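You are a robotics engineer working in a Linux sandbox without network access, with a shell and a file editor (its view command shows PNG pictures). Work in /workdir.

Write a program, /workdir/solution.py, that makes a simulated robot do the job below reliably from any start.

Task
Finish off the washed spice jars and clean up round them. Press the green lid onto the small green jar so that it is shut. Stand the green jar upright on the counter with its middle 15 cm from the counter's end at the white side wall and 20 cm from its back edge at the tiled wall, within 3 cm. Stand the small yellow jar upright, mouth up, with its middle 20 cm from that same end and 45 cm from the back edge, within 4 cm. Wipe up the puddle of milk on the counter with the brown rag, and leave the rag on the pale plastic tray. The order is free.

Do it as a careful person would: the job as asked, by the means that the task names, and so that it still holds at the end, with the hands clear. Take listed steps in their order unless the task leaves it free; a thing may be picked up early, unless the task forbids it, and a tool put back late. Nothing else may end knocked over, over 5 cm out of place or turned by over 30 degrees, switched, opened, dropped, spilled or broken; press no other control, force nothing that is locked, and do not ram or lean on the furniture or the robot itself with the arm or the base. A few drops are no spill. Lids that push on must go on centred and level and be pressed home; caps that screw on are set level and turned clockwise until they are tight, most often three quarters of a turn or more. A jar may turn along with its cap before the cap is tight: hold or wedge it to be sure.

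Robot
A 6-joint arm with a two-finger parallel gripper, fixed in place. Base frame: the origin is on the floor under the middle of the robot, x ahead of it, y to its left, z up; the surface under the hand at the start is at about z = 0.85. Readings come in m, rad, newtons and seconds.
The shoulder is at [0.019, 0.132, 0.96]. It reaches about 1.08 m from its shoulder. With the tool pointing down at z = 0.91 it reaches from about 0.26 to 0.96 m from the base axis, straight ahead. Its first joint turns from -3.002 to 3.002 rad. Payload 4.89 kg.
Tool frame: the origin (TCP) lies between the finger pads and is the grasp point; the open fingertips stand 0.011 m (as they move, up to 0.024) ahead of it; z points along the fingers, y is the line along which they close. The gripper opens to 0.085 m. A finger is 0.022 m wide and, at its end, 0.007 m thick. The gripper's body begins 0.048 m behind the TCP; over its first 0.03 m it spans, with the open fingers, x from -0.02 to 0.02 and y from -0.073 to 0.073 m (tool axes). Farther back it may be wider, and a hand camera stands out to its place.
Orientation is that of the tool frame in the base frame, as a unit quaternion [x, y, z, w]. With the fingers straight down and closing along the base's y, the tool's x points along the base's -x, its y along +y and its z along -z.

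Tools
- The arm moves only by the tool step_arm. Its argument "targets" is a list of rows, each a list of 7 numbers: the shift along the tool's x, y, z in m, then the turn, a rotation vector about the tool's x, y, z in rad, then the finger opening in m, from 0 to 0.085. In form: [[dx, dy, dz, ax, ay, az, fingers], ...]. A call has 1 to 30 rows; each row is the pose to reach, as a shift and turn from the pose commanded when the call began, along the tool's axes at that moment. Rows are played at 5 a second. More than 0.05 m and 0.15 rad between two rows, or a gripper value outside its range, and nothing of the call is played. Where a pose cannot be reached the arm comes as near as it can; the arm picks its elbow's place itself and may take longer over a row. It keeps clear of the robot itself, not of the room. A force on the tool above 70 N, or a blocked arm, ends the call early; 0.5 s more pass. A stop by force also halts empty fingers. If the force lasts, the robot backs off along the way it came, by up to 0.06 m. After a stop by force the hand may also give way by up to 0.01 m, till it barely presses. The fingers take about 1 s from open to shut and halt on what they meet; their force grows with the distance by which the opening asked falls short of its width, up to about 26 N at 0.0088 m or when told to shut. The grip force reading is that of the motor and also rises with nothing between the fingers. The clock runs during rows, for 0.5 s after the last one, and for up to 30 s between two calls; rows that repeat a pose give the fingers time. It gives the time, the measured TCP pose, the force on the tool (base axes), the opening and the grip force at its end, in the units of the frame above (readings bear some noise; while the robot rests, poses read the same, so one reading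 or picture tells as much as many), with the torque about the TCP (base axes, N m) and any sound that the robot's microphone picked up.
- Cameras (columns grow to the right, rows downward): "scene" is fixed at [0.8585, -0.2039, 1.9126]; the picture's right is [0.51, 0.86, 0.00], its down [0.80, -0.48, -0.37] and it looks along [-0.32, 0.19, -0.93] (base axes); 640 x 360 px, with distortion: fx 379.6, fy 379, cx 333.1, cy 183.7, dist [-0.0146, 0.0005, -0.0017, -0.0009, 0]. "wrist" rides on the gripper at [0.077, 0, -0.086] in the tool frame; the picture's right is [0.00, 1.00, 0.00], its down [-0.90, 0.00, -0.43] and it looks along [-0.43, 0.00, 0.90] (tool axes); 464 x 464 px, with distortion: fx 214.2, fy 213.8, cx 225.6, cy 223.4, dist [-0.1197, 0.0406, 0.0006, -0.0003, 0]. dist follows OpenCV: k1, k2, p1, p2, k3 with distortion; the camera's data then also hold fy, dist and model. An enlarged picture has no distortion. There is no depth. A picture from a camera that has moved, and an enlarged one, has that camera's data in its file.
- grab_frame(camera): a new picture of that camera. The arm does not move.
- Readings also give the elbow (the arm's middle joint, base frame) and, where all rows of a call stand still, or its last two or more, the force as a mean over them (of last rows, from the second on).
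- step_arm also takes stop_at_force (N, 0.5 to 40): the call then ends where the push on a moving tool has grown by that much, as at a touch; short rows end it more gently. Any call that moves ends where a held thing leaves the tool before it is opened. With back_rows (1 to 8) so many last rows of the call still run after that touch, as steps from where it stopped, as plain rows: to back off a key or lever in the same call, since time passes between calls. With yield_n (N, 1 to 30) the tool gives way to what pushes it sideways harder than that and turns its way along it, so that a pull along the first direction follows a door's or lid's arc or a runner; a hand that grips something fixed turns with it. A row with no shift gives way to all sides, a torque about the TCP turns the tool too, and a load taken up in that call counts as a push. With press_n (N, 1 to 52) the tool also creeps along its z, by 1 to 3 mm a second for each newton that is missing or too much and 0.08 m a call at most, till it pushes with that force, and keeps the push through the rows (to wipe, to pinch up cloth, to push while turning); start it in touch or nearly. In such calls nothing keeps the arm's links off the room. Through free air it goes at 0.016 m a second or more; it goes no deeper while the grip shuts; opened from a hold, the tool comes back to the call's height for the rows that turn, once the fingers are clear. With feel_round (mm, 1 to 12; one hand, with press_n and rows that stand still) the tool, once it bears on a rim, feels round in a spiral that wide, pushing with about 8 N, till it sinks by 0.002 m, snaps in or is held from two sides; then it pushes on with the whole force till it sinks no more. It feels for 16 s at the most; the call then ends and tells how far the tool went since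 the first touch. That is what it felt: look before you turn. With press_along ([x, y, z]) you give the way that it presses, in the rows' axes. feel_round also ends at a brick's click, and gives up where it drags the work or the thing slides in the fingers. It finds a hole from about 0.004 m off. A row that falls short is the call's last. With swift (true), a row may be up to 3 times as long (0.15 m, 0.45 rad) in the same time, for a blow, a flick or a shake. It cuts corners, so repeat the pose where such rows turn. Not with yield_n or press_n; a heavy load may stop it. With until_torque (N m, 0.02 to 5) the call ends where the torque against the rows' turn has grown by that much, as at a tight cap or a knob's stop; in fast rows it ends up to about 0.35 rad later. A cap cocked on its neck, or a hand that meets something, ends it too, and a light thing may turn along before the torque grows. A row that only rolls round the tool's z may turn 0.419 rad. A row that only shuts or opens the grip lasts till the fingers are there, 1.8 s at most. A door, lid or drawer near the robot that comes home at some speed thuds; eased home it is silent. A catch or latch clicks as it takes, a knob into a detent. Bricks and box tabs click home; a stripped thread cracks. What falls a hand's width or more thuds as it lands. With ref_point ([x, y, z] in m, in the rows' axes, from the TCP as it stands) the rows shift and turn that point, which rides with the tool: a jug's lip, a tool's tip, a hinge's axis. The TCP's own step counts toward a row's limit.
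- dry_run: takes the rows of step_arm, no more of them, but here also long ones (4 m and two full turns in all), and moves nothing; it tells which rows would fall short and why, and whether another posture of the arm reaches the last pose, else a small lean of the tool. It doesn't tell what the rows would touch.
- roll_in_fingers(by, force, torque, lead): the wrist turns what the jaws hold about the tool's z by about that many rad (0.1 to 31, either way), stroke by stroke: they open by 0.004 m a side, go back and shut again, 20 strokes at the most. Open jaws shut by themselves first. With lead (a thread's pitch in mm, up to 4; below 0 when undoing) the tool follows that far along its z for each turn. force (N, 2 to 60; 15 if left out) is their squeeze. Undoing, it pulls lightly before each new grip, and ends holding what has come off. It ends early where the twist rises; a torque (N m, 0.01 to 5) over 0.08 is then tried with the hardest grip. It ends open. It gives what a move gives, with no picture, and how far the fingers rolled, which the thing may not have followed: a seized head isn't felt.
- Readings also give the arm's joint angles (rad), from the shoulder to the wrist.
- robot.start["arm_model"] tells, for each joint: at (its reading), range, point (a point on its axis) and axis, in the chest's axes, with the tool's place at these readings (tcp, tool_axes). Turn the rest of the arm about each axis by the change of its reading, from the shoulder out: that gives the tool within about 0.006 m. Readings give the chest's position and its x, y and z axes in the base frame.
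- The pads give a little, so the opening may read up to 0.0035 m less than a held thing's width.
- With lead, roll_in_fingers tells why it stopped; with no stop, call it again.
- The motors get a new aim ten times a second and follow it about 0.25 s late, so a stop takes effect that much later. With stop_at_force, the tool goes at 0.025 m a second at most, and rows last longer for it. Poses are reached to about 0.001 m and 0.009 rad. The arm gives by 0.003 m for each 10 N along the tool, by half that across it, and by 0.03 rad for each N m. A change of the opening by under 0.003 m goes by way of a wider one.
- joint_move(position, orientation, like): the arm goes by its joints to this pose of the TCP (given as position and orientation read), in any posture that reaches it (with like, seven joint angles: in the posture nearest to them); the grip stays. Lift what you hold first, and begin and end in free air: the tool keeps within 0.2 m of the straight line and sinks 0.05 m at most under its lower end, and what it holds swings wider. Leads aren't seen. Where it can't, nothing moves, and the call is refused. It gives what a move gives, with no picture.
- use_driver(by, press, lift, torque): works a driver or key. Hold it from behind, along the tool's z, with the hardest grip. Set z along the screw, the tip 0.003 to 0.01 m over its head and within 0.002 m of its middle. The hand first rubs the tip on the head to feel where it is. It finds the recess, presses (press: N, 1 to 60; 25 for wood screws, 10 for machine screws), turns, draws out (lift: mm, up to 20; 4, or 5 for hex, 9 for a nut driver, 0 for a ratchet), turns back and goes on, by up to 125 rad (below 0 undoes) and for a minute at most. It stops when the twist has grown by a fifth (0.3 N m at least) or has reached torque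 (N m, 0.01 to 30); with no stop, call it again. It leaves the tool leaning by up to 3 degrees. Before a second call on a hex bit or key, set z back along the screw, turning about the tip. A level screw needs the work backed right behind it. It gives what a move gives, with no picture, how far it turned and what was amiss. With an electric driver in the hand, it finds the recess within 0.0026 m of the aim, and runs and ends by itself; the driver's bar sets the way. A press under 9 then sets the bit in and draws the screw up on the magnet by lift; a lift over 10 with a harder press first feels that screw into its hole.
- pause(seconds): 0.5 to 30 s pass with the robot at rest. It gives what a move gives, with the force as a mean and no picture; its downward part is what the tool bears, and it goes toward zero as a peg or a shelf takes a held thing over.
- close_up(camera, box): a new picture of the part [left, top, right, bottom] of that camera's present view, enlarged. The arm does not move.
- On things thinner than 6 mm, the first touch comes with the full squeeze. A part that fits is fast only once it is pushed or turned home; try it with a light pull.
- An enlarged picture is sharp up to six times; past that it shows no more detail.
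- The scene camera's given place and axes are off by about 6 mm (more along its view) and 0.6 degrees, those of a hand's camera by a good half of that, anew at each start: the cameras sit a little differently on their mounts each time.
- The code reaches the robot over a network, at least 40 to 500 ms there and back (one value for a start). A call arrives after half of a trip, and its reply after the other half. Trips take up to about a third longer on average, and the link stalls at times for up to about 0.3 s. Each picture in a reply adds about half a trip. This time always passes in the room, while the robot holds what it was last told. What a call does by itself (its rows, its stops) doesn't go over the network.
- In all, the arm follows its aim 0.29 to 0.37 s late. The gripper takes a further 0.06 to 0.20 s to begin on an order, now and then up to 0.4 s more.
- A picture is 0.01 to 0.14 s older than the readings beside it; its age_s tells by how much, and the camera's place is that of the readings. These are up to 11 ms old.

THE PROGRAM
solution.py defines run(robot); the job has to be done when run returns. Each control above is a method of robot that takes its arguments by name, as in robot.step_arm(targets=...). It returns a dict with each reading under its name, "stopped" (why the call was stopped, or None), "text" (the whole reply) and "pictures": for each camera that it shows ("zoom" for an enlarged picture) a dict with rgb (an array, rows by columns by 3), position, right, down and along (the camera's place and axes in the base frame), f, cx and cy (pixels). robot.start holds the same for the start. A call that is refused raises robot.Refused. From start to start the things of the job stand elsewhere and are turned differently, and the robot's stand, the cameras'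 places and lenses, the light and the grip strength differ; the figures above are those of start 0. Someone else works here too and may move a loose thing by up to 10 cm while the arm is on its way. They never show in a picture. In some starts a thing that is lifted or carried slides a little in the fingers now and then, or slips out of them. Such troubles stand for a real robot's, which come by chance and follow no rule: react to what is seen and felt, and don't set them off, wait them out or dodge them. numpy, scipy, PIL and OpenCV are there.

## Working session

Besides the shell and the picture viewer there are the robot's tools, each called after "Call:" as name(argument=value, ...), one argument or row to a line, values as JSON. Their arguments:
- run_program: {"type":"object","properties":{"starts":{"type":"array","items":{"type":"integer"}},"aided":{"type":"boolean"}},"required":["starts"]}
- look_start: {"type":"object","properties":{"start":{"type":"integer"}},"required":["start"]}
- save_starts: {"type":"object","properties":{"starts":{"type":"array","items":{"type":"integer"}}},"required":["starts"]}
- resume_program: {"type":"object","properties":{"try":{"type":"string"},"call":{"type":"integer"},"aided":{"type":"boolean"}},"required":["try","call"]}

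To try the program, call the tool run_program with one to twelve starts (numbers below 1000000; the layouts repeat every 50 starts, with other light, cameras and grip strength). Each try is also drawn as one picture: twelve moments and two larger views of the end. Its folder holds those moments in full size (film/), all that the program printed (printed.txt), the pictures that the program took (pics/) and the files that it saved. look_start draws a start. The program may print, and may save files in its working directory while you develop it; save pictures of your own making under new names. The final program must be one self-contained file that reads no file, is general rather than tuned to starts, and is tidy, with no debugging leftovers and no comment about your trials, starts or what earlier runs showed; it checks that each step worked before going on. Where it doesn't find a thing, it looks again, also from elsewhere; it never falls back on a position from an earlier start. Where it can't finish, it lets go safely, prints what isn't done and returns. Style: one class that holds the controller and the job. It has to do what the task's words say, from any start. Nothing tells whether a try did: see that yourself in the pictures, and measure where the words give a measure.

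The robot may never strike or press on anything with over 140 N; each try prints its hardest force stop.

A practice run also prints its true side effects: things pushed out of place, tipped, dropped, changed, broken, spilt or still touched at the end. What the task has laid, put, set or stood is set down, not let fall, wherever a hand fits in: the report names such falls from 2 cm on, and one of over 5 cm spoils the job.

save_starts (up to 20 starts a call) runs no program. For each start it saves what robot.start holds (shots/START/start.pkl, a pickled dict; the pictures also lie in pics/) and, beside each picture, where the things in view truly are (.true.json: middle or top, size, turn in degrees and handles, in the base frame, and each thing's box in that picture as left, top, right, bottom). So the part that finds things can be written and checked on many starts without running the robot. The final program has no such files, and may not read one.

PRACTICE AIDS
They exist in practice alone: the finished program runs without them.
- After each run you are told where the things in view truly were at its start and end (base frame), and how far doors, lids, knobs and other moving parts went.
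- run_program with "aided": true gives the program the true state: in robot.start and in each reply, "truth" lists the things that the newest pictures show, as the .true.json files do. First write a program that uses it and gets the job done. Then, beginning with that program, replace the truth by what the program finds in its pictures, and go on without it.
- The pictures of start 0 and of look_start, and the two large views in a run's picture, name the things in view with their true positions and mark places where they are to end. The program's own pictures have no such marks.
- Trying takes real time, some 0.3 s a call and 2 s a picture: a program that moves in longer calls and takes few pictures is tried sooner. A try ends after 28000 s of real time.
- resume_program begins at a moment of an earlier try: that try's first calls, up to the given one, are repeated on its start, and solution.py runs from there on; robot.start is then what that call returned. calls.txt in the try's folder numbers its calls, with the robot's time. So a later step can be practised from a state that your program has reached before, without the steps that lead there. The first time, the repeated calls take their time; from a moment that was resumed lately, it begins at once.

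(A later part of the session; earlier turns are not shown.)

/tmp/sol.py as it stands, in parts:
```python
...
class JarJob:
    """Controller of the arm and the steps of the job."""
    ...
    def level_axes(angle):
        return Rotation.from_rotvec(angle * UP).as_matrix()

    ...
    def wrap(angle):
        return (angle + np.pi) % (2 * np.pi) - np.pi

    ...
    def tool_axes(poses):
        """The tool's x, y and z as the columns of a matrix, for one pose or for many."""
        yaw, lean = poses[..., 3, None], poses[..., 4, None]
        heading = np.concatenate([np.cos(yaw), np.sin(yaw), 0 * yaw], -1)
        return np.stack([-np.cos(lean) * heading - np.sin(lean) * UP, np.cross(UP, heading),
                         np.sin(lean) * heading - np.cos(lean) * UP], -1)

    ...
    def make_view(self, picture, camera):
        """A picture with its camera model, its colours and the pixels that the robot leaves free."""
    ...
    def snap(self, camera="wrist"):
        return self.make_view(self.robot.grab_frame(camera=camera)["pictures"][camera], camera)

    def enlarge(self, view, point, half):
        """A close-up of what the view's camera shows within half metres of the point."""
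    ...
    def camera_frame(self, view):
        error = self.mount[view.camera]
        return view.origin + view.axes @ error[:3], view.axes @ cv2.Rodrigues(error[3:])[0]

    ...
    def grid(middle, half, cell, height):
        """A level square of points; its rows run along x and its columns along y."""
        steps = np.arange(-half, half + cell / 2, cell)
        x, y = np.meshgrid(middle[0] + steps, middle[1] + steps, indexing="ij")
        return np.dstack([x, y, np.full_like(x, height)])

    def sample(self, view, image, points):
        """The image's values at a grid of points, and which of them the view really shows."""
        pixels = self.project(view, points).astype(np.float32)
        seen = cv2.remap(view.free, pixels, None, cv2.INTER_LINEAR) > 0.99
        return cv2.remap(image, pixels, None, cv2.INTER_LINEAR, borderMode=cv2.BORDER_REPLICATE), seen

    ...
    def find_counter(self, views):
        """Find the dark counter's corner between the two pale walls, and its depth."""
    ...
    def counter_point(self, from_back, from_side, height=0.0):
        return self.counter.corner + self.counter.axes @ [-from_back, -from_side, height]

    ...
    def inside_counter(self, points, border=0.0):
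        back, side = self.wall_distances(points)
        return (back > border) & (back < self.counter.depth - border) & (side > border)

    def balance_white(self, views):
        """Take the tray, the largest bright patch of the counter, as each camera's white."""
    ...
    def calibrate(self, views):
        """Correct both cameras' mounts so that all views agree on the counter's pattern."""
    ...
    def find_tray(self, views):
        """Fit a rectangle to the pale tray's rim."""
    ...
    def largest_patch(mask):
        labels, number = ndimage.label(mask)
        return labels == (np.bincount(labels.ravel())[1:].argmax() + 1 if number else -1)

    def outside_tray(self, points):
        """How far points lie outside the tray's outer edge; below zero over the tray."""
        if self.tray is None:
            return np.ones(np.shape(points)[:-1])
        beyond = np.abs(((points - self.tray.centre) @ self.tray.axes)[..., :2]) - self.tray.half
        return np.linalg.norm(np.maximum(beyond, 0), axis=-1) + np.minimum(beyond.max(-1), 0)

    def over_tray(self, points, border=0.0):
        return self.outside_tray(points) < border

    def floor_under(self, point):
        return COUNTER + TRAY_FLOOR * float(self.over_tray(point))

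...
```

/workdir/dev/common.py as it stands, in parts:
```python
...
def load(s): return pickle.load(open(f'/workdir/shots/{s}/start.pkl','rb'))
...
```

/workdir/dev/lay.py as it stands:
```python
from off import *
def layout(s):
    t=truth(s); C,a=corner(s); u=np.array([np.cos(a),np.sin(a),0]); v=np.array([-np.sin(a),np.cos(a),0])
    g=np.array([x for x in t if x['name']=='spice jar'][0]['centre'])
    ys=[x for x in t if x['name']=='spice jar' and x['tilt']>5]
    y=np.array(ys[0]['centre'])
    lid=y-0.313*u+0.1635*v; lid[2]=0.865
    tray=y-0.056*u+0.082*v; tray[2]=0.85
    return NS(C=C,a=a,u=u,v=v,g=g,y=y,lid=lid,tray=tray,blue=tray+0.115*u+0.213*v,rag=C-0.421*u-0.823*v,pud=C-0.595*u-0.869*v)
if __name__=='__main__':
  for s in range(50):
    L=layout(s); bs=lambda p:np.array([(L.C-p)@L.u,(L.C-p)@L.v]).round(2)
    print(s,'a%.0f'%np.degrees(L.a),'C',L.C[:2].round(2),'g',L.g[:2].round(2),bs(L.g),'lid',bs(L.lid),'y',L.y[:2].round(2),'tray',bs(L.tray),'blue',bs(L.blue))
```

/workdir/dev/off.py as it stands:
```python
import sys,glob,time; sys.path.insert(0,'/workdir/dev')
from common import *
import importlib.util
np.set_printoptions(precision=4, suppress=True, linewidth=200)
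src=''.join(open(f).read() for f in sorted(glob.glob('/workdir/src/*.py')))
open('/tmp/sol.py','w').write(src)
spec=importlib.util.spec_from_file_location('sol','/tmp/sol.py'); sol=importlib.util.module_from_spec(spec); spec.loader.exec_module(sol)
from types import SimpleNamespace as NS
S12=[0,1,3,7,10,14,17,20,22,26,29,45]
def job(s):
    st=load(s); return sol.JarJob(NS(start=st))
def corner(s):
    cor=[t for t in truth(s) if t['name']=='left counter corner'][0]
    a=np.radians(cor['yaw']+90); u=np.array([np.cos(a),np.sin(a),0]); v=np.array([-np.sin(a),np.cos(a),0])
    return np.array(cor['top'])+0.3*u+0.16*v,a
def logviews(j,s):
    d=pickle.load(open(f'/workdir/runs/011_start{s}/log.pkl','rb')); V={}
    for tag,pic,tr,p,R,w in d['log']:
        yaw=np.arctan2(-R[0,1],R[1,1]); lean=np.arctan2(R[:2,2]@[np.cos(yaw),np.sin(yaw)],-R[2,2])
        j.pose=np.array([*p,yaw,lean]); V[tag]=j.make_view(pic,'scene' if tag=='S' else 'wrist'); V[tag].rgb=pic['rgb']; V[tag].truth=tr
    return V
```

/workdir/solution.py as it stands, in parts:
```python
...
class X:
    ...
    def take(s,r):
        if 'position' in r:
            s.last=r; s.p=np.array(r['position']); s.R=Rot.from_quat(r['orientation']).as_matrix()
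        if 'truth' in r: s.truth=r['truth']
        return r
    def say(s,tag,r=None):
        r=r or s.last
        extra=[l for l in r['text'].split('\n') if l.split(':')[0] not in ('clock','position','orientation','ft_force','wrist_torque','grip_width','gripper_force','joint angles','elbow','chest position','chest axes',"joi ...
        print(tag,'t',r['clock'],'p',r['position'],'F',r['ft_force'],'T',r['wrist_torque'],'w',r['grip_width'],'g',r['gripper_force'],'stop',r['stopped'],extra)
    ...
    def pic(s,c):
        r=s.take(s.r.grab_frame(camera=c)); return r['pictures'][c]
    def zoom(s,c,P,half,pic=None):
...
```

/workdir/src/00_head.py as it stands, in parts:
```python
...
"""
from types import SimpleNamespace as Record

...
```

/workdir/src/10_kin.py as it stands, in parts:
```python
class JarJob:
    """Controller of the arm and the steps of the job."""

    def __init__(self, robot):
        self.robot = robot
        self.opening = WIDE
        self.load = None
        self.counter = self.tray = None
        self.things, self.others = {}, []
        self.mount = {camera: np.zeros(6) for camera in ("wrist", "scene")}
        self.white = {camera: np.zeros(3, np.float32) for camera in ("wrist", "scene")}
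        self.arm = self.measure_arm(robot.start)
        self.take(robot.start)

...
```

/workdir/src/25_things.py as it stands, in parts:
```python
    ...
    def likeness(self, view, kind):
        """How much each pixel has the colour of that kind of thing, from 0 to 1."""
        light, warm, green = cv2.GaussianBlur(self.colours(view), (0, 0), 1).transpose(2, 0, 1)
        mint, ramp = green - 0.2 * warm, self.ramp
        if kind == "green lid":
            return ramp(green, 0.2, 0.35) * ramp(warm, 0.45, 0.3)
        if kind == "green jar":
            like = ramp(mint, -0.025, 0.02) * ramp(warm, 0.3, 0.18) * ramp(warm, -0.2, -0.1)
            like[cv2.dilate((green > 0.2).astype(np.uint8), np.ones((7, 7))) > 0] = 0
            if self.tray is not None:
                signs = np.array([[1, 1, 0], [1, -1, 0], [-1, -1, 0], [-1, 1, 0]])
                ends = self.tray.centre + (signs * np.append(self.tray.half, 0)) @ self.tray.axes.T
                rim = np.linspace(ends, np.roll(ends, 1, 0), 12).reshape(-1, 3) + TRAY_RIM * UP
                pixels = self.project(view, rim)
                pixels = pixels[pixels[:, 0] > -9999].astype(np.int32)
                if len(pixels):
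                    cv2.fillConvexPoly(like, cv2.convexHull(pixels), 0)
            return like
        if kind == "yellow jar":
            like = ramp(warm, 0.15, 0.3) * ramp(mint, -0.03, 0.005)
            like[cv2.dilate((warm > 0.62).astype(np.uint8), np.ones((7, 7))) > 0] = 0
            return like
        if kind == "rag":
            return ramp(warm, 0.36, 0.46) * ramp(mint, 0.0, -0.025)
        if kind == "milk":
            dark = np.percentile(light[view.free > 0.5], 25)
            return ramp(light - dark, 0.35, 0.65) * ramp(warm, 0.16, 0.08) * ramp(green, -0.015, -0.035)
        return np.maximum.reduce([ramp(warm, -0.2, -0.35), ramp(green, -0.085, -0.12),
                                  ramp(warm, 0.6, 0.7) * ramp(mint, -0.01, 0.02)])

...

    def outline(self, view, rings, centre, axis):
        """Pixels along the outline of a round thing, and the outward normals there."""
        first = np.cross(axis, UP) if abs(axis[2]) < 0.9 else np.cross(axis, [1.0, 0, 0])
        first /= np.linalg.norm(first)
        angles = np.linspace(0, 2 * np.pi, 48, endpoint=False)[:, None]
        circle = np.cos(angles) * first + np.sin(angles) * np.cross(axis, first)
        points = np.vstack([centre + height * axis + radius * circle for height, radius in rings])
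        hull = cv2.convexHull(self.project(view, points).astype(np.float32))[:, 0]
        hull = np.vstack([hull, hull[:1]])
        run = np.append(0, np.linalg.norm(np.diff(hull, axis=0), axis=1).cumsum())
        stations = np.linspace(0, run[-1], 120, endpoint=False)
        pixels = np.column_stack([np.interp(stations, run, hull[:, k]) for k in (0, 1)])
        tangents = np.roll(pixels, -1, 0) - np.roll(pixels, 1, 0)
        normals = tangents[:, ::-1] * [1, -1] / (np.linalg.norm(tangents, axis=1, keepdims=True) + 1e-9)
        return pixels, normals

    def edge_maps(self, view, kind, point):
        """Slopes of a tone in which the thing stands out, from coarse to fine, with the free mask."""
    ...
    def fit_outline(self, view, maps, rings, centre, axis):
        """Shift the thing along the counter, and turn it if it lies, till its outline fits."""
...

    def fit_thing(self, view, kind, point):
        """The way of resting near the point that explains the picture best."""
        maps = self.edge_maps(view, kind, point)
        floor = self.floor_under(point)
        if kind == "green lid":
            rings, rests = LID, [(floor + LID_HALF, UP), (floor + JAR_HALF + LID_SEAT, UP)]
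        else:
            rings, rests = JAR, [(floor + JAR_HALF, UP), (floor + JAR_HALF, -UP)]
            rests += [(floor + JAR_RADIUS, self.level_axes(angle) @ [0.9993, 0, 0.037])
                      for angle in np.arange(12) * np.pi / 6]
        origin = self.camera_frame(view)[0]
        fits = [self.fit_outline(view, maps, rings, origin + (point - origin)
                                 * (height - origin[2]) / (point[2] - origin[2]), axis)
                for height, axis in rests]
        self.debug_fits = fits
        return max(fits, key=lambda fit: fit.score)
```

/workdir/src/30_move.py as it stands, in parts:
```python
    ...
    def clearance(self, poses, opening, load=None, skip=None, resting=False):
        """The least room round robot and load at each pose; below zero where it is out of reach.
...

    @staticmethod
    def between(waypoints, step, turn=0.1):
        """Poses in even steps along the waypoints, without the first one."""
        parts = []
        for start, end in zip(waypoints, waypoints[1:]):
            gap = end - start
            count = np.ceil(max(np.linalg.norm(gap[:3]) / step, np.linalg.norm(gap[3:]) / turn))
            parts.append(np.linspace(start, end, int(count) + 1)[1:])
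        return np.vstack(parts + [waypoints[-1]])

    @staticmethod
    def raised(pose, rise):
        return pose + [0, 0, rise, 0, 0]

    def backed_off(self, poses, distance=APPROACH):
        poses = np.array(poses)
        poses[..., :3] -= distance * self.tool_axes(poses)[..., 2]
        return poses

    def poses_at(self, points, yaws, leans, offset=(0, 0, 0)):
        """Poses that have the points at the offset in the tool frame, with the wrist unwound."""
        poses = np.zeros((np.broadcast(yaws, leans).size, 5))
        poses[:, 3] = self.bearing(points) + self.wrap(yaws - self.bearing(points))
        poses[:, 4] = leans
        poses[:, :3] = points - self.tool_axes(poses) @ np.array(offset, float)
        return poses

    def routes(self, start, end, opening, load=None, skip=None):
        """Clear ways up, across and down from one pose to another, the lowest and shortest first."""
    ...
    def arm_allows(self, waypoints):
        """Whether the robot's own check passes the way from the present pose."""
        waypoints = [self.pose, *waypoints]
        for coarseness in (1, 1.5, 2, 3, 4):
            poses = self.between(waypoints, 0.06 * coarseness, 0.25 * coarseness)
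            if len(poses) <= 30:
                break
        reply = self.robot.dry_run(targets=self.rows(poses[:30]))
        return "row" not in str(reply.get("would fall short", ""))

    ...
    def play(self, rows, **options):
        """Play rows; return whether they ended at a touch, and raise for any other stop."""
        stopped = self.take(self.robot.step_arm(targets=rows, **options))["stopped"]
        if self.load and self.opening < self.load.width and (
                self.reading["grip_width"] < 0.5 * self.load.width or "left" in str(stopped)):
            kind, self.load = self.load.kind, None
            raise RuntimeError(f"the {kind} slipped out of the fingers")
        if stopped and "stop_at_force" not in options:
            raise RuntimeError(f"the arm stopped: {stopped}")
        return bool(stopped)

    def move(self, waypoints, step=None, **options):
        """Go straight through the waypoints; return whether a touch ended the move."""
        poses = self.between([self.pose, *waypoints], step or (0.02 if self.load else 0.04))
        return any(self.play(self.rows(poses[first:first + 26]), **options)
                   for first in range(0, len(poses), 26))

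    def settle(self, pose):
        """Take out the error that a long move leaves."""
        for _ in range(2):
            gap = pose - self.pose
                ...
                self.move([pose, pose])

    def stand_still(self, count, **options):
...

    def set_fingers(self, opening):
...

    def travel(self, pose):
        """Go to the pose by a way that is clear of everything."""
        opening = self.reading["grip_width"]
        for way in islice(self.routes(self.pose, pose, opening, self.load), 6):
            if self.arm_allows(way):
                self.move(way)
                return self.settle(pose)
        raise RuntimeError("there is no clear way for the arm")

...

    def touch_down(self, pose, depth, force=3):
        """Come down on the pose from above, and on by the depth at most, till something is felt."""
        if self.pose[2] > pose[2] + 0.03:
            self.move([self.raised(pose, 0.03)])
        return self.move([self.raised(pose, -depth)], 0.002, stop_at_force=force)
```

```bash
cd /workdir; python3 - <<'E'
import re
h=open('src/00_head.py').read()
i=h.index('from types import')
h=h[:i]+'''from itertools import islice
from types import SimpleNamespace as Record

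import cv2
import numpy as np
from scipy import ndimage, optimize
from scipy.spatial.transform import Rotation

COUNTER = 0.85
UP = np.array([0.0, 0.0, 1.0])
WIDE = 0.085

# Goals: distance from the back edge, distance from the side wall, accepted error.
GOALS = {"shut jar": (0.20, 0.15, 0.02), "yellow jar": (0.45, 0.20, 0.025)}

JAR_HALF, JAR_RADIUS, LID_HALF = 0.032, 0.0275, 0.015
LID_SEAT = 0.042        # from the jar's middle to the middle of its shut lid
KNOB_GRIP = 0.0225      # from the lid's middle up to the TCP that holds its knob
TRAY_FLOOR, TRAY_RIM, TRAY_BORDER = 0.003, 0.02, 0.027

# Shapes as rings of (height along the axis from the thing's middle, radius).
JAR = ((-0.031, 0.0258), (0.028, 0.0287), (0.032, 0.0278))
LID = ((-0.015, 0.032), (-0.010, 0.032), (-0.008, 0.029))
KNOB = ((0.015, 0.007),)
SEATED_LID, SEATED_KNOB = (tuple((h + LID_SEAT, r) for h, r in part) for part in (LID, KNOB))
RAG = ((-0.02, 0.06), (0.012, 0.06))

# For each kind of thing: its colour and the outline that has it, its whole body, the height and
# radius of its patch of colour, and how it is held: the angles between the fingers and its axis,
# the TCP's place along that axis and back along the fingers, the opening and the width held.
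OPEN_JAR = dict(outline=JAR, body=JAR, height=0.032, patch=0.029, angles=range(-180, 180, 10),
                along=0.002, back=0.004, opening=WIDE, width=0.054)
KINDS = {
    "green jar": Record(colour="green jar", **OPEN_JAR),
    "yellow jar": Record(colour="yellow jar", **OPEN_JAR),
    "shut jar": Record(colour="green lid", outline=SEATED_LID, body=JAR + SEATED_LID + SEATED_KNOB,
                       height=0.066, patch=0.03, angles=[*range(-140, -30, 10), *range(40, 150, 10)],
                       along=-0.004, back=0.009, opening=WIDE, width=0.053),
    "green lid": Record(colour="green lid", outline=LID, body=LID + KNOB, height=0.01, patch=0.03,
                        angles=[0], along=KNOB_GRIP, back=0.0, opening=0.05, width=0.014),
    "rag": Record(colour="rag", outline=None, body=RAG, height=0.012, patch=0.04,
                  angles=[0], along=0.022, back=0.0, opening=0.07, width=0.004)}

WALL_FITTINGS = 0.065   # sockets, cables and cloths may stand out this far from the side wall
MARGIN = 0.010          # least room between the robot and anything that it must not touch
APPROACH = 0.07         # length of the straight run onto a thing
FINGERTIP = 0.024       # reach of the shut fingertips ahead of the TCP
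STEEPEST = np.radians(63)
RISES = (0.0, 0.02, 0.035, 0.05, 0.075, 0.11, 0.16, 0.24)
SWERVES = (0.0, -0.1, 0.1, -0.22, 0.22)
YAWS = np.radians(np.arange(0, 360, 15))

HOME = np.array([0.45, -0.12, 1.22, 0.0, 0.0])
ASIDE = np.array([0.25, -0.35, 1.2, -0.8, 0.0])
# Viewpoints over the counter: from the back edge, from the side wall, height, yaw, lean.
OUTLOOKS = ((0.42, 0.42, 0.36, 0.5, 0.3), (0.58, 0.33, 0.28, 1.4, 0.0), (0.50, 0.72, 0.32, -1.2, 0.0))


'''+h[h.index('class JarJob'):]
h=h.replace('''        self.things, self.others = {}, []
''','''        self.things, self.others = {}, []
        self.shut = self.wiped = False
        self.milk = np.empty((0, 3))
''')
open('src/00_head.py','w').write(h)

t=open('src/25_things.py').read()
a=t.index('    def outline(self'); b=t.index('        hull = cv2.convexHull(self.project')
t=t[:a]+'''    @staticmethod
    def ring_points(rings, centre, axis, count):
        first = np.cross(axis, UP) if abs(axis[2]) < 0.9 else np.cross(axis, [1.0, 0, 0])
        first /= np.linalg.norm(first)
        angles = np.linspace(0, 2 * np.pi, count, endpoint=False)[:, None]
        circle = np.cos(angles) * first + np.sin(angles) * np.cross(axis, first)
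        return np.vstack([centre + height * axis + radius * circle for height, radius in rings])

    def make_thing(self, kind, centre, axis=UP):
        """A thing of that kind at a place, with the upright cylinder that it fills."""
        points = self.ring_points(KINDS[kind].body, centre, axis, 12)
        return Record(kind=kind, centre=centre, axis=axis, points=points, top=points[:, 2].max(),
                      radius=np.linalg.norm((points - centre)[:, :2], axis=1).max())

    def resting(self, kind, place, axis=UP):
        """A thing of that kind that rests on the surface at the place."""
        if kind == "rag":
            return self.make_thing(kind, np.append(place[:2], self.floor_under(place) + 0.01))
        depth = -self.ring_points(KINDS[kind].body, np.zeros(3), axis, 24)[:, 2].min()
        return self.make_thing(kind, np.append(place[:2], self.floor_under(place) + depth), axis)

    def lying_axes(self):
        return [self.level_axes(angle) @ [0.9993, 0, 0.037] for angle in YAWS[::2]]

    def outline(self, view, rings, centre, axis):
        """Pixels along the outline of a round thing, and the outward normals there."""
        points = self.ring_points(rings, centre, axis, 48)
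'''+t[b:]
a=t.index('    def fit_thing(')
t=t[:a]+'''    def fit_thing(self, view, kind, point):
        """The way of resting that best explains the patch of colour at the point, with its score."""
        shape = KINDS[kind]
        maps = self.edge_maps(view, shape.colour, point)
        axes = [UP] if kind in ("green lid", "shut jar") else [UP, -UP, *self.lying_axes()]
        origin, fits = self.camera_frame(view)[0], []
        for axis in axes:
            to_patch = np.mean([height for height, _ in shape.outline]) * axis * (shape.outline != JAR)
            height = self.resting(kind, point, axis).centre[2] + to_patch[2]
            patch = origin + (point - origin) * (height - origin[2]) / (point[2] - origin[2])
            fits.append(self.fit_outline(view, maps, shape.outline, patch - to_patch, axis))
        best = max(fits, key=lambda fit: fit.score)
        return self.make_thing(kind, best.centre, best.axis), best.score

    def find_others(self, views):
        """The coloured things that have no part in the job, as upright cylinders."""
        found = [spot for height in (0.012, 0.035, 0.065)
                 for spot in self.spots("other", views, COUNTER + height, 0.03, 0.25)]
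        self.others = []
        for spot in sorted(found, key=lambda spot: -spot.score):
            if all(np.linalg.norm((spot.centre - other.centre)[:2]) > 0.06 for other in self.others):
                top = COUNTER + (0.04 if spot.centre[2] < COUNTER + 0.02 else 0.09)
                self.others.append(Record(centre=spot.centre, radius=0.037, top=top))

    def find_milk(self, views, middle, half, cell):
        """Points of the counter that look like milk in every view that shows them."""
        points = self.grid(middle, half, cell, COUNTER)
        like, count = 1.0, 0
        for view in views:
            here, seen = self.sample(view, self.likeness(view, "milk"), points)
            like, count = np.minimum(like, np.where(seen, here, 1)), count + seen
        milk = (like > 0.5) & (count >= 2) & self.inside_counter(points, 0.02) & ~self.over_tray(points, 0.02)
        return points, milk
'''
open('src/25_things.py','w').write(t)

m=open('src/30_move.py').read()
a=m.index('    def travel(self'); b=m.index('    def touch_down')
m=m[:a]+'''    def travel(self, poses, costs=0.0):
        """Go by a clear way to the pose, or to the best of several poses."""
        poses, opening = np.atleast_2d(poses), self.reading["grip_width"]
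        room = self.clearance(poses, opening, self.load)
        costs = costs + 0.06 * np.abs(poses[:, 3] - self.pose[3]) + 8 * np.maximum(0.03 - room, 0)
        for index in [index for index in np.argsort(costs) if room[index] > MARGIN - 0.002][:6]:
            for way in islice(self.routes(self.pose, poses[index], opening, self.load), 3):
                if self.arm_allows(way):
                    self.move(way)
                    return self.settle(poses[index])
        raise RuntimeError("there is no clear way for the arm")

'''+m[b:]
open('src/30_move.py','w').write(m)
E
cat > src/40_look.py <<'E'

    # ------------------------------------------------------------------ looking round

    def get_bearings(self):
        """Learn where the counter, the walls and the tray are, and how the cameras sit."""
        views = [self.make_view(picture, camera) for camera, picture in self.robot.start["pictures"].items()]
        self.move([np.append(HOME[:3], self.pose[3:]), HOME])
        views.append(self.snap())
        self.find_counter(views)
        if self.counter.score < 0.4:
            self.move([ASIDE])
            self.find_counter(views + [self.snap("scene")])
        if self.counter.score < 0.4:
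            raise RuntimeError("the counter's corner was not found")
        views = views[-1:] + self.tour()
        self.balance_white(views)
        self.find_tray(views)
        self.calibrate(views)
        self.find_counter(views)
        self.find_tray(views)
        self.survey(views)

    def tour(self):
        """Views of the counter from several sides, and from above with the arm out of the way."""
        views = []
        for back, side, height, yaw, lean in OUTLOOKS:
            self.travel(self.poses_at(self.counter_point(back, side, height), self.counter.angle + yaw, lean))
            views.append(self.snap())
        self.travel(ASIDE)
        return views + [self.snap("scene")]

    def survey(self, views):
        """Note roughly where everything is."""
        self.find_others(views)
        for kind, shape in KINDS.items():
            parts = ("green jar", "green lid") if self.shut else ("shut jar",)
            if kind in parts or (self.load and self.load.kind == kind):
                continue
            spots = self.spots(shape.colour, views, COUNTER + shape.height, shape.patch, 0.35)
            self.things.pop(kind, None)
            if spots:
                self.things[kind] = self.resting(kind, spots[0].centre)
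        points, milk = self.find_milk(views, self.counter_point(0.42, 0.62), 0.66, 0.004)
        self.milk = points[self.largest_patch(ndimage.binary_opening(milk, iterations=2))]

    def look_from_above(self, point, offset):
        yaws, leans = (part.ravel() for part in np.meshgrid(YAWS, (0, -0.25, 0.25, -0.5, 0.5, -0.75, 0.75)))
        self.travel(self.poses_at(point, yaws, leans, offset), np.abs(leans))
        return self.snap()

    def locate(self, kind, offset=(0.05, 0, 0.12)):
        """Take a close look at the thing; where it is not there, look round for it."""
        shape = KINDS[kind]
        for attempt in range(6):
            if kind not in self.things or attempt in (2, 4):
                self.survey(self.tour())
            if kind not in self.things:
                continue
            expected = np.append(self.things[kind].centre[:2], COUNTER + shape.height)
            view = self.look_from_above(expected, offset)
            spots = [spot for spot in self.spots(shape.colour, [view], expected[2], shape.patch, 0.3)
                     if np.linalg.norm(spot.centre - expected) < 0.15]
            if not spots:
                del self.things[kind]
                continue
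            thing, score = self.resting(kind, spots[0].centre), 1.0
            if shape.outline:
                thing, score = self.fit_thing(self.enlarge(view, spots[0].centre, 0.065), kind, spots[0].centre)
            self.things[kind] = thing
            if score > 0.5 and np.linalg.norm((thing.centre - expected)[:2]) < 0.025:
                return thing
        raise RuntimeError(f"the {kind} was not found")

    def still_there(self, thing):
        """Whether the hand camera shows the thing where it was noted."""
        shape, view = KINDS[thing.kind], self.snap()
        if not shape.outline:
            spots = self.spots(shape.colour, [view], COUNTER + shape.height, shape.patch, 0.3)
            return bool(spots) and np.linalg.norm((spots[0].centre - thing.centre)[:2]) < 0.012
        maps = self.edge_maps(view, shape.colour, thing.centre)
        fit = self.fit_outline(view, maps, shape.outline, thing.centre, thing.axis)
        return fit.score > 0.4 and np.linalg.norm(fit.centre - thing.centre) < 0.006
E
cat > src/50_handle.py <<'E'

    # ------------------------------------------------------------------ picking and placing

    def grips(self, thing):
        """Clear poses that hold the thing as it rests, with their angles to its axis and their costs."""
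        shape, pitch = KINDS[thing.kind], np.arccos(np.clip(thing.axis[2], -1, 1))
        if abs(thing.axis[2]) > 0.99:
            yaws, pitches = YAWS, np.full(len(YAWS), pitch)
        else:
            yaws, pitches = np.arctan2(thing.axis[1], thing.axis[0]) + [0, np.pi], np.array([pitch, -pitch])
        leans = self.wrap(np.radians(shape.angles)[:, None] - pitches)
        angle, way = np.nonzero(np.abs(leans) < STEEPEST)
        poses = self.poses_at(thing.centre + shape.along * thing.axis, yaws[way], leans[angle, way],
                              (0, 0, shape.back))
        room = np.min([self.clearance(self.backed_off(poses, distance), opening, None, thing.kind, True)
                       for distance, opening in ((0, shape.width), (0, shape.opening),
                                                 (APPROACH / 2, shape.opening), (APPROACH, shape.opening))], 0)
        clear = room > MARGIN
        costs = 0.3 * poses[:, 4] ** 2 + 15 * np.maximum(0.025 - room, 0)
        return Record(poses=poses[clear], angles=np.array(shape.angles)[angle][clear], costs=costs[clear])

    def as_load(self, thing, pose):
        local = (thing.points - pose[:3]) @ self.tool_axes(pose)
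        return Record(kind=thing.kind, balls=np.column_stack([local, np.full(len(local), 0.002)]),
                      width=KINDS[thing.kind].width, origin=thing)

    def plan_shift(self, thing, goal):
        """A pose to pick the thing at and the way to carry it to the goal, or None."""
        shape, picks, puts = KINDS[thing.kind], self.grips(thing), self.grips(goal)
        costs = (picks.costs[:, None] + puts.costs + 0.1 * np.abs(picks.poses[:, 3, None] - puts.poses[:, 3])
                 + 0.03 * np.abs(picks.poses[:, 3, None] - self.pose[3]))
        pairs = np.argwhere(picks.angles[:, None] == puts.angles)
        for first, second in sorted(pairs, key=lambda pair: costs[tuple(pair)])[:12]:
            pick, put = picks.poses[first], puts.poses[second]
            way = next(self.routes(pick, put, shape.width, self.as_load(thing, pick), thing.kind), None)
            there = way and next(self.routes(self.pose, self.backed_off(pick), shape.opening), None)
            if there and self.arm_allows([*there, pick, *way, self.backed_off(put)]):
                return Record(pick=pick, way=way, goal=goal)
        return None

    def plan_any(self, thing, goals, tries=6):
        """A plan to bring the thing to the first of the goals that allows it, or None."""
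        angles = self.grips(thing).angles
        goals = (goal for goal in goals if np.isin(self.grips(goal).angles, angles).any())
        return next(filter(None, (self.plan_shift(thing, goal) for goal in islice(goals, tries))), None)

    def free_places(self, thing, near, room):
        """Level places with that much room round them, off the milk, the nearest first."""
        points = self.grid(near, 0.45, 0.03, COUNTER).reshape(-1, 3)
        outside = self.outside_tray(points)
        free = self.inside_counter(points, 0.1) & ((outside > room) | (outside < -TRAY_BORDER - room))
        for other in self.others + [other for other in self.things.values() if other.kind != thing.kind]:
            free &= np.linalg.norm((points - other.centre)[:, :2], axis=1) > other.radius + room
        for drop in self.milk[::20]:
            free &= np.linalg.norm(points - drop, axis=1) > room
        return sorted(points[free], key=lambda point: np.linalg.norm((point - near)[:2]))

    def reach_for(self, thing, pose):
        """Bring the open hand before the thing, and make sure that it has not been moved."""
        self.set_fingers(KINDS[thing.kind].opening)
        self.travel(self.backed_off(pose))
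        if not self.still_there(thing):
            if np.linalg.norm(self.locate(thing.kind).centre - thing.centre) > 0.005:
                raise RuntimeError(f"the {thing.kind} has been moved")
            self.travel(self.backed_off(pose))

    def pick(self, thing, pose):
        self.reach_for(thing, pose)
        if self.move([pose], 0.005, stop_at_force=3):
            self.move([self.backed_off(pose)])
            raise RuntimeError(f"the fingers met something on their way round the {thing.kind}")
        self.settle(pose)
        self.set_fingers(0.0)
        self.load = self.as_load(thing, self.pose)
        if abs(self.reading["grip_width"] - self.load.width) > 0.005:
            self.release()
            raise RuntimeError(f"the fingers did not close on the {thing.kind}")
        del self.things[thing.kind]

    def release(self):
        kind, self.load = self.load.kind, None
        self.set_fingers(KINDS[kind].opening)
        self.move([self.backed_off(self.pose)], 0.015)

    def set_down(self, way, goal):
        """Carry the load along the way, set it down by feel and take the hand off."""
        self.move(way[:-1])
        self.settle(way[-2])
        if not self.touch_down(way[-1], 0.015):
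            raise RuntimeError(f"no surface was felt under the {goal.kind}")
        self.things[goal.kind] = goal
        self.release()

    def shift(self, thing, goals):
        """Bring the thing to one of the goals, or else to a place from which that can be done."""
        plan = self.plan_any(thing, goals)
        if plan is None:
            angles = np.concatenate([self.grips(goal).angles for goal in goals[:5]])
            stops = (self.resting(thing.kind, place, axis)
                     for place in self.free_places(thing, thing.centre, 0.06)[:120:3]
                     for axis in [UP, *self.lying_axes()])
            plan = self.plan_any(thing, (stop for stop in stops
                                         if np.isin(self.grips(stop).angles, angles).sum() >= 2))
        if plan is None:
            raise RuntimeError(f"there is no way to bring the {thing.kind} to its place")
        self.pick(thing, plan.pick)
        self.set_down(plan.way, plan.goal)

    def put_away(self):
        """Set down what the hand holds, where it came from or close by, and lift the hand clear."""
        if self.load:
            origin = self.load.origin
            way = next(self.routes(self.pose, self.load.pose, self.load.width, self.load), None)
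            self.set_down(way or [self.pose, self.load.pose], origin)
        self.set_fingers(WIDE)
        self.move([self.raised(self.pose, max(COUNTER + 0.15 - self.pose[2], 0))], 0.02)
E
sed -i 's/width=KINDS\[thing.kind\].width, origin=thing)/width=KINDS[thing.kind].width, origin=thing, pose=pose)/' src/50_handle.py
cat > src/60_job.py <<'E'

    # ------------------------------------------------------------------ the jars

    def stand_at_goal(self, kind):
        """Whether the jar stands at its goal; if not, bring it there or a step nearer."""
        back, side, error = GOALS[kind]
        place, jar = self.counter_point(back, side), self.locate(kind)
        if jar.axis[2] > 0.99 and np.linalg.norm((jar.centre - place)[:2]) < error:
            return True
        nearby = [place] + [place + self.level_axes(yaw) @ [error / 2, 0, 0] for yaw in YAWS[::6]]
        self.shift(jar, [self.resting(kind, point) for point in nearby])
        return False

    def lid_over(self, jar):
        return self.make_thing("green lid", jar.centre + (LID_SEAT + 0.018) * UP)

    def can_press(self, jar):
        return jar.axis[2] > 0.99 and len(self.grips(self.lid_over(jar)).poses) >= 4

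    def shut_green_jar(self):
        """Whether the lid is on; if not, press it on or set the jar where that can be done."""
        if self.shut:
            return True
        jar = self.locate("green jar")
        if not self.can_press(jar):
            places = [place for place in self.free_places(jar, jar.centre, 0.06) if not self.over_tray(place)]
            jars = (self.resting("green jar", place) for place in places)
            roomy = (jar for jar in jars if len(self.grips(self.lid_over(jar)).poses) >= 16)
            self.shift(jar, list(islice(roomy, 12)))
            return False
        lid = self.locate("green lid")
        plan = self.plan_shift(lid, self.lid_over(jar))
        if plan is None:
            raise RuntimeError("there is no way to bring the lid to the jar")
        self.pick(lid, plan.pick)
        self.press_lid(self.locate("green jar", (0.07, 0, 0.09)))
        return False

    def press_lid(self, jar):
        """Set the held lid on the jar, level and centred, and press it home."""
        if not self.can_press(jar):
            raise RuntimeError("the lid cannot be pressed on where the jar is now")
        over = self.grips(self.lid_over(jar))
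        self.travel(over.poses, over.costs)
        seat = self.raised(self.pose, -0.018)
        if not self.touch_down(seat, 0.012):
            raise RuntimeError("the jar was not felt under the lid")
        self.stand_still(10, press_n=30, feel_round=4)
        snapped = "snap" in self.reading["text"]
        self.settle(self.raised(self.pose, 0.001))
        if not snapped:
            self.move([self.raised(seat, 0.018)])
            raise RuntimeError("the lid did not snap on")
        self.shut = True
        del self.things["green jar"]
        self.things["shut jar"] = self.resting("shut jar", self.pose[:3])
        self.release()

    # ------------------------------------------------------------------ the milk

    def pick_rag(self):
        rag = self.locate("rag")
        grips = self.grips(rag)
        if not len(grips.poses):
            raise RuntimeError("the rag is out of reach")
        pose = grips.poses[np.argmin(grips.costs + 0.05 * np.abs(grips.poses[:, 3] - self.pose[3]))]
        self.reach_for(rag, pose)
        self.touch_down(pose, 0.025, force=4)
        self.opening = 0.0
        self.stand_still(8, press_n=6)
        self.load = self.as_load(rag, self.pose)
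        self.move([self.raised(self.pose, 0.06)], 0.012)
        del self.things["rag"]

    def wipe(self, milk):
        """Draw the rag over the points in lanes, back and forth."""
        middle = np.append((milk.min(0) + milk.max(0))[:2] / 2, COUNTER + 0.032)
        options = []
        for yaw in self.poses_at(middle, YAWS, 0.0)[:, 3]:
            axes = self.level_axes(yaw)
            local = (milk - middle) @ axes
            low, high = local.min(0), local.max(0)
            lanes = np.linspace(low[0], high[0], int(np.ceil((high[0] - low[0]) / 0.03)) + 1)
            ends = (low[1] - 0.04, high[1] + 0.04)
            poses = np.array([[*(middle + axes @ [lane, end, 0]), yaw, 0]
                              for count, lane in enumerate(sorted(lanes, key=lambda lane: abs(lane - lanes.mean())))
                              for end in ends[::(-1) ** count]])
            room = self.clearance(self.between(poses, 0.02), 0.0, self.load, resting=True).min()
            options.append((min(room, 0.015) - 0.002 * abs(yaw - self.pose[3]), poses))
        poses = max(options, key=lambda option: option[0])[1]
        self.travel(self.raised(poses[0], 0.05))
        if not self.touch_down(poses[0], 0.02):
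            raise RuntimeError("the counter was not felt under the rag")
        for pose in poses[1:]:
            self.move([np.array([*pose[:2], self.pose[2], *pose[3:]])], 0.008, press_n=6)
        self.move([self.raised(self.pose, 0.06)], 0.012)

    def milk_left(self, middle):
        """The milk that two views from different sides show round the point."""
        views = []
        for lean in (-0.25, 0.2):
            self.travel(self.poses_at(middle, YAWS, lean, (0.1, 0, 0.2)))
            views.append(self.snap())
        points, milk = self.find_milk(views, middle, 0.12, 0.002)
        return points[ndimage.binary_opening(milk, iterations=1)]

    def wipe_milk(self):
        """Whether the milk is gone and the rag lies on the tray; if not, work on that."""
        if self.wiped and self.outside_tray(self.locate("rag").centre) < -0.07:
            return True
        if not self.wiped and not len(self.milk):
            self.survey(self.tour())
            if not len(self.milk):
                raise RuntimeError("the milk was not found")
        self.pick_rag()
        middle = self.milk.mean(0)
        for _ in range(0 if self.wiped else 4):
            self.wipe(self.milk)
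            left = self.milk_left(middle)
            if len(left) < 10:
                self.wiped = True
                break
            self.milk = left
        self.wiped = True
        self.lay_rag_on_tray()
        return False

    def lay_rag_on_tray(self):
        if self.tray is None:
            raise RuntimeError("the tray was not found")
        for place in self.free_places(self.load, self.tray.centre, 0.06)[:20]:
            goal = self.resting("rag", place)
            grips = self.grips(goal)
            if self.over_tray(place) and len(grips.poses):
                self.travel(self.raised(grips.poses, 0.06), grips.costs)
                return self.set_down([self.pose, self.raised(self.pose, -0.06)], goal)
        raise RuntimeError("there is no room for the rag on the tray")

    # ------------------------------------------------------------------ the whole job

    def pursue(self, step):
        """Repeat a step till it reports that it is done; clear up after each trouble."""
        for _ in range(7):
            try:
                if step():
                    return True
            except (RuntimeError, self.robot.Refused) as trouble:
                print(f"Trouble: {trouble}.")
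                self.put_away()
        return False

    def run(self):
        steps = {"shutting the green jar": self.shut_green_jar,
                 "placing the green jar": lambda: self.shut and self.stand_at_goal("shut jar"),
                 "placing the yellow jar": lambda: self.stand_at_goal("yellow jar"),
                 "wiping up the milk and leaving the rag on the tray": self.wipe_milk}
        self.get_bearings()
        undone = [name for name, step in steps.items() if not self.pursue(step)]
        self.travel(HOME)
        print("Not done: " + "; ".join(undone) + "." if undone else "The job is done.")


def run(robot):
    JarJob(robot).run()
E
cat > dev/debug_tail.py <<'E'


# ================= development only
import pickle, time, traceback, functools
np.set_printoptions(precision=4, suppress=True, linewidth=200)
_log = open("log.txt", "w")
_views = []
def L(*a):
    print(*a, file=_log, flush=True)
class Spy:
    def __init__(s, robot):
        s._r = robot; s.start = robot.start; s.Refused = robot.Refused; s.n = 0; s.truth = robot.start.get("truth"); s.job = None
    def __getattr__(s, name):
        f = getattr(s._r, name)
        def call(**kw):
            s.n += 1
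            try: r = f(**kw)
            except s.Refused as e:
                L("  #%d %s REFUSED %s" % (s.n, name, e)); raise
            if r.get("truth"): s.truth = r["truth"]
            if name == "step_arm":
                extra = [l for l in r["text"].split("\n") if l.split(":")[0] not in ('clock','position','orientation','ft_force','wrist_torque','grip_width','gripper_force','joint angles','elbow','chest position','chest axes',"joints allow a turn about the tool's z of")]
                L("  #%d t%.0f n%d %s p%s F%s w%.4f %s %s" % (s.n, r["clock"], len(kw["targets"]), {k: v for k, v in kw.items() if k != "targets"} or "", r["position"], r["ft_force"], r["grip_width"], r["stopped"] or "", extra or ""))
            elif name == "dry_run":
                if "row" in str(r.get("would fall short", "")) or s.n < 6: L("  #%d dry %s" % (s.n, r["text"]))
            else:
                L("  #%d %s pic %d" % (s.n, name, len(_views) + 1))
                j = s.job
                _views.append(dict(n=s.n, name=name, kw=kw, pic=list(r["pictures"].values())[0], pose=j.pose.copy(), width=j.reading["grip_width"], load=j.load and j.load.kind, truth=r.get("truth")))
            return r
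        return call
def _short(v):
    if isinstance(v, Record): return "<" + " ".join("%s=%s" % (k, _short(x)) for k, x in vars(v).items() if k in ("kind", "centre", "axis", "score", "pick", "goal", "top") or k == "way") + ">"
    if isinstance(v, np.ndarray): return str(v.round(4)) if v.size < 7 else "arr%s" % (v.shape,)
    if isinstance(v, (list, tuple)): return "[" + ",".join(_short(x) for x in v[:6]) + "]"
    if isinstance(v, float): return "%.3f" % v
    return str(v)[:40]
def _near(job, c):
    T = [t for t in job.robot.truth or [] if "centre" in t and t["name"] in ("spice jar", "jar lid", "rag")]
    T = sorted(T, key=lambda t: np.linalg.norm(np.array(t["centre"]) - c))[:1]
    return " ".join("| truth %s err %s tilt %s" % (t["name"], ((c - t["centre"]) * 1000).round(1), t.get("tilt")) for t in T)
def _trace(name):
    f = getattr(JarJob, name)
    @functools.wraps(f)
    def g(self, *a, **k):
        t = time.process_time()
        L(">", name, *[_short(x) for x in a if name not in ("survey", "fit_thing")])
        try: r = f(self, *a, **k)
        except Exception as e:
            L("<", name, "RAISED", repr(e)); raise
        c = r[0] if name == "fit_thing" else r
        if r is not None or name.startswith("plan"): L("<", name, _short(r), _near(self, c.centre) if hasattr(c, "centre") else "", "cpu %.1f" % (time.process_time() - t))
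        if name == "survey": L("   things", [_short(x) for x in self.things.values()], "others", [_short(x) for x in self.others], "milk", len(self.milk), self.milk.mean(0) if len(self.milk) else "", "corner", self.counter.corner)
        return r
    setattr(JarJob, name, g)
for _n in "survey locate fit_thing still_there plan_shift pick set_down shift put_away press_lid pick_rag wipe milk_left lay_rag_on_tray".split():
    if hasattr(JarJob, _n): _trace(_n)
def run(robot):
    spy = Spy(robot); job = spy.job = JarJob(spy)
    try: job.run()
    except Exception:
        L(traceback.format_exc()); print(traceback.format_exc()[-600:])
    pickle.dump(dict(views=_views, counter=job.counter, tray=job.tray, mount=job.mount, white=job.white, start=robot.start), open("log.pkl", "wb"))
E
cat > dev/build.sh <<'E'
#!/bin/bash
cd /workdir
if [ "$1" = final ]; then cat src/*.py > solution.py; else cat src/*.py dev/debug_tail.py > solution.py; fi
python3 -m py_compile solution.py && wc -l solution.py
E
chmod +x dev/build.sh
cat > dev/p1.py <<'E'
from lay import *
import sys
def fake(s):
    j=job(s); L=layout(s)
    j.robot.dry_run=lambda targets:{}
    j.counter=NS(corner=L.C,axes=j.level_axes(L.a),angle=L.a,depth=0.8)
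    j.tray=NS(centre=L.tray,half=np.array([0.146,0.184]),axes=j.level_axes(L.a-0.05))
    az=L.a+np.radians(-16)
    j.things={'green jar':j.resting('green jar',L.g),'green lid':j.resting('green lid',L.lid),'rag':j.resting('rag',L.rag),'yellow jar':j.resting('yellow jar',L.y,j.level_axes(az)@[0.9993,0,0.037])}
    j.others=[NS(centre=L.blue,radius=.037,top=.94),NS(centre=L.tray+0.039*L.u+0.108*L.v,radius=.037,top=.89)]
    j.milk=j.grid(L.pud,0.04,0.004,0.85).reshape(-1,3)
    j.pose=sol.HOME.copy(); j.axes=j.tool_axes(j.pose)
    def pick(thing,pose): j.out+=' P(y%d l%d)'%tuple(np.degrees(pose[3:]-[L.a,0])); del j.things[thing.kind]; j.pose=pose
    def set_down(way,goal):
        j.out+='->(y%d l%d h%.3f sw%.2f)'%(*np.degrees(way[-1][3:]-[L.a,0]),way[1][2]-0.88,np.linalg.norm((way[1]-(way[0]+way[3])/2)[:2]))+('' if goal.axis[2]>.9 else 'LIE%s'%(goal.centre[:2].round(2)))
        j.things[goal.kind]=goal; j.pose=j.raised(j.backed_off(way[-1]),0.08); j.axes=j.tool_axes(j.pose)
    j.pick=pick; j.set_down=set_down; j.locate=lambda k,*a:j.things[k]; j.out=''
    def press(jar):
        j.shut=True; del j.things['green jar']; j.things['shut jar']=j.resting('shut jar',jar.centre); j.pose=j.raised(j.grips(j.lid_over(jar)).poses[0],0.07); j.axes=j.tool_axes(j.pose)
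    j.press_lid=press
    return j,L
if __name__=='__main__':
  for s in ([int(x) for x in sys.argv[1:]] or range(50)):
    j,L=fake(s); t=time.time()
    for step in (j.shut_green_jar,lambda:j.stand_at_goal('shut jar'),lambda:j.stand_at_goal('yellow jar')):
        try:
            for k in range(5):
                if step(): break
            else: j.out+=' LOOP'
        except RuntimeError as e: j.out+=' FAIL '+str(e)
        j.out+=' |'
    print(s,j.out,'%.1fs'%(time.time()-t),flush=True)
E
cd dev; timeout 550 python3 p1.py
```

```text
Traceback (most recent call last):
  File "<stdin>", line 62, in <module>
ValueError: substring not found
Traceback (most recent call last):
  File "/workdir/dev/p1.py", line 24, in <module>
    j,L=fake(s); t=time.time()
        ~~~~^^^
  File "/workdir/dev/p1.py", line 9, in fake
    j.things={'green jar':j.resting('green jar',L.g),'green lid':j.resting('green lid',L.lid),'rag':j.resting('rag',L.rag),'yellow jar':j.resting('yellow jar',L.y,j.level_axes(az)@[0.9993,0,0.037])}
                          ^^^^^^^^^
AttributeError: 'JarJob' object has no attribute 'resting'. Did you mean: 'reading'?
```

```bash
cd /workdir; wc -l src/*; grep -n "    def " src/20_vision.py src/25_things.py; head -5 src/25_things.py
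```

```text
   34 src/00_head.py
  114 src/10_kin.py
  229 src/20_vision.py
  130 src/25_things.py
  152 src/30_move.py
   82 src/40_look.py
  116 src/50_handle.py
  164 src/60_job.py
 1021 total
src/20_vision.py:3:    def make_view(self, picture, camera):
src/20_vision.py:24:    def snap(self, camera="wrist"):
src/20_vision.py:27:    def enlarge(self, view, point, half):
src/20_vision.py:38:    def colours(self, view):
src/20_vision.py:41:    def camera_frame(self, view):
src/20_vision.py:45:    def project(self, view, points):
src/20_vision.py:58:    def rays(self, view, pixels):
src/20_vision.py:65:    def on_counter(self, view, pixels):
src/20_vision.py:70:    def grid(middle, half, cell, height):
src/20_vision.py:76:    def sample(self, view, image, points):
src/20_vision.py:83:    def ramp(values, zero, one):
src/20_vision.py:88:    def find_counter(self, views):
src/20_vision.py:101:        def best_corner(angle):
src/20_vision.py:122:    def counter_point(self, from_back, from_side, height=0.0):
src/20_vision.py:125:    def wall_distances(self, points):
src/20_vision.py:130:    def inside_counter(self, points, border=0.0):
src/20_vision.py:134:    def balance_white(self, views):
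src/20_vision.py:152:    def calibrate(self, views):
src/20_vision.py:167:        def pixels(view, cells):
src/20_vision.py:187:        def gaps(errors):
src/20_vision.py:194:    def find_tray(self, views):
src/20_vision.py:213:    def largest_patch(mask):
src/20_vision.py:217:    def outside_tray(self, points):
src/20_vision.py:224:    def over_tray(self, points, border=0.0):
src/20_vision.py:227:    def floor_under(self, point):
src/25_things.py:3:    def likeness(self, view, kind):
src/25_things.py:33:    def spots(self, kind, views, height, radius, least):
src/25_things.py:54:    def outline(self, view, rings, centre, axis):
src/25_things.py:70:    def edge_maps(self, view, kind, point):
src/25_things.py:87:    def outline_score(self, view, edges, rings, centre, axis):
src/25_things.py:95:    def fit_outline(self, view, maps, rings, centre, axis):
src/25_things.py:99:        def placed(change):
src/25_things.py:114:    def fit_thing(self, view, kind, point):
    # ------------------------------------------------------------------ the things

    def likeness(self, view, kind):
        """How much each pixel has the colour of that kind of thing, from 0 to 1."""
        light, warm, green = cv2.GaussianBlur(self.colours(view), (0, 0), 1).transpose(2, 0, 1)
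```

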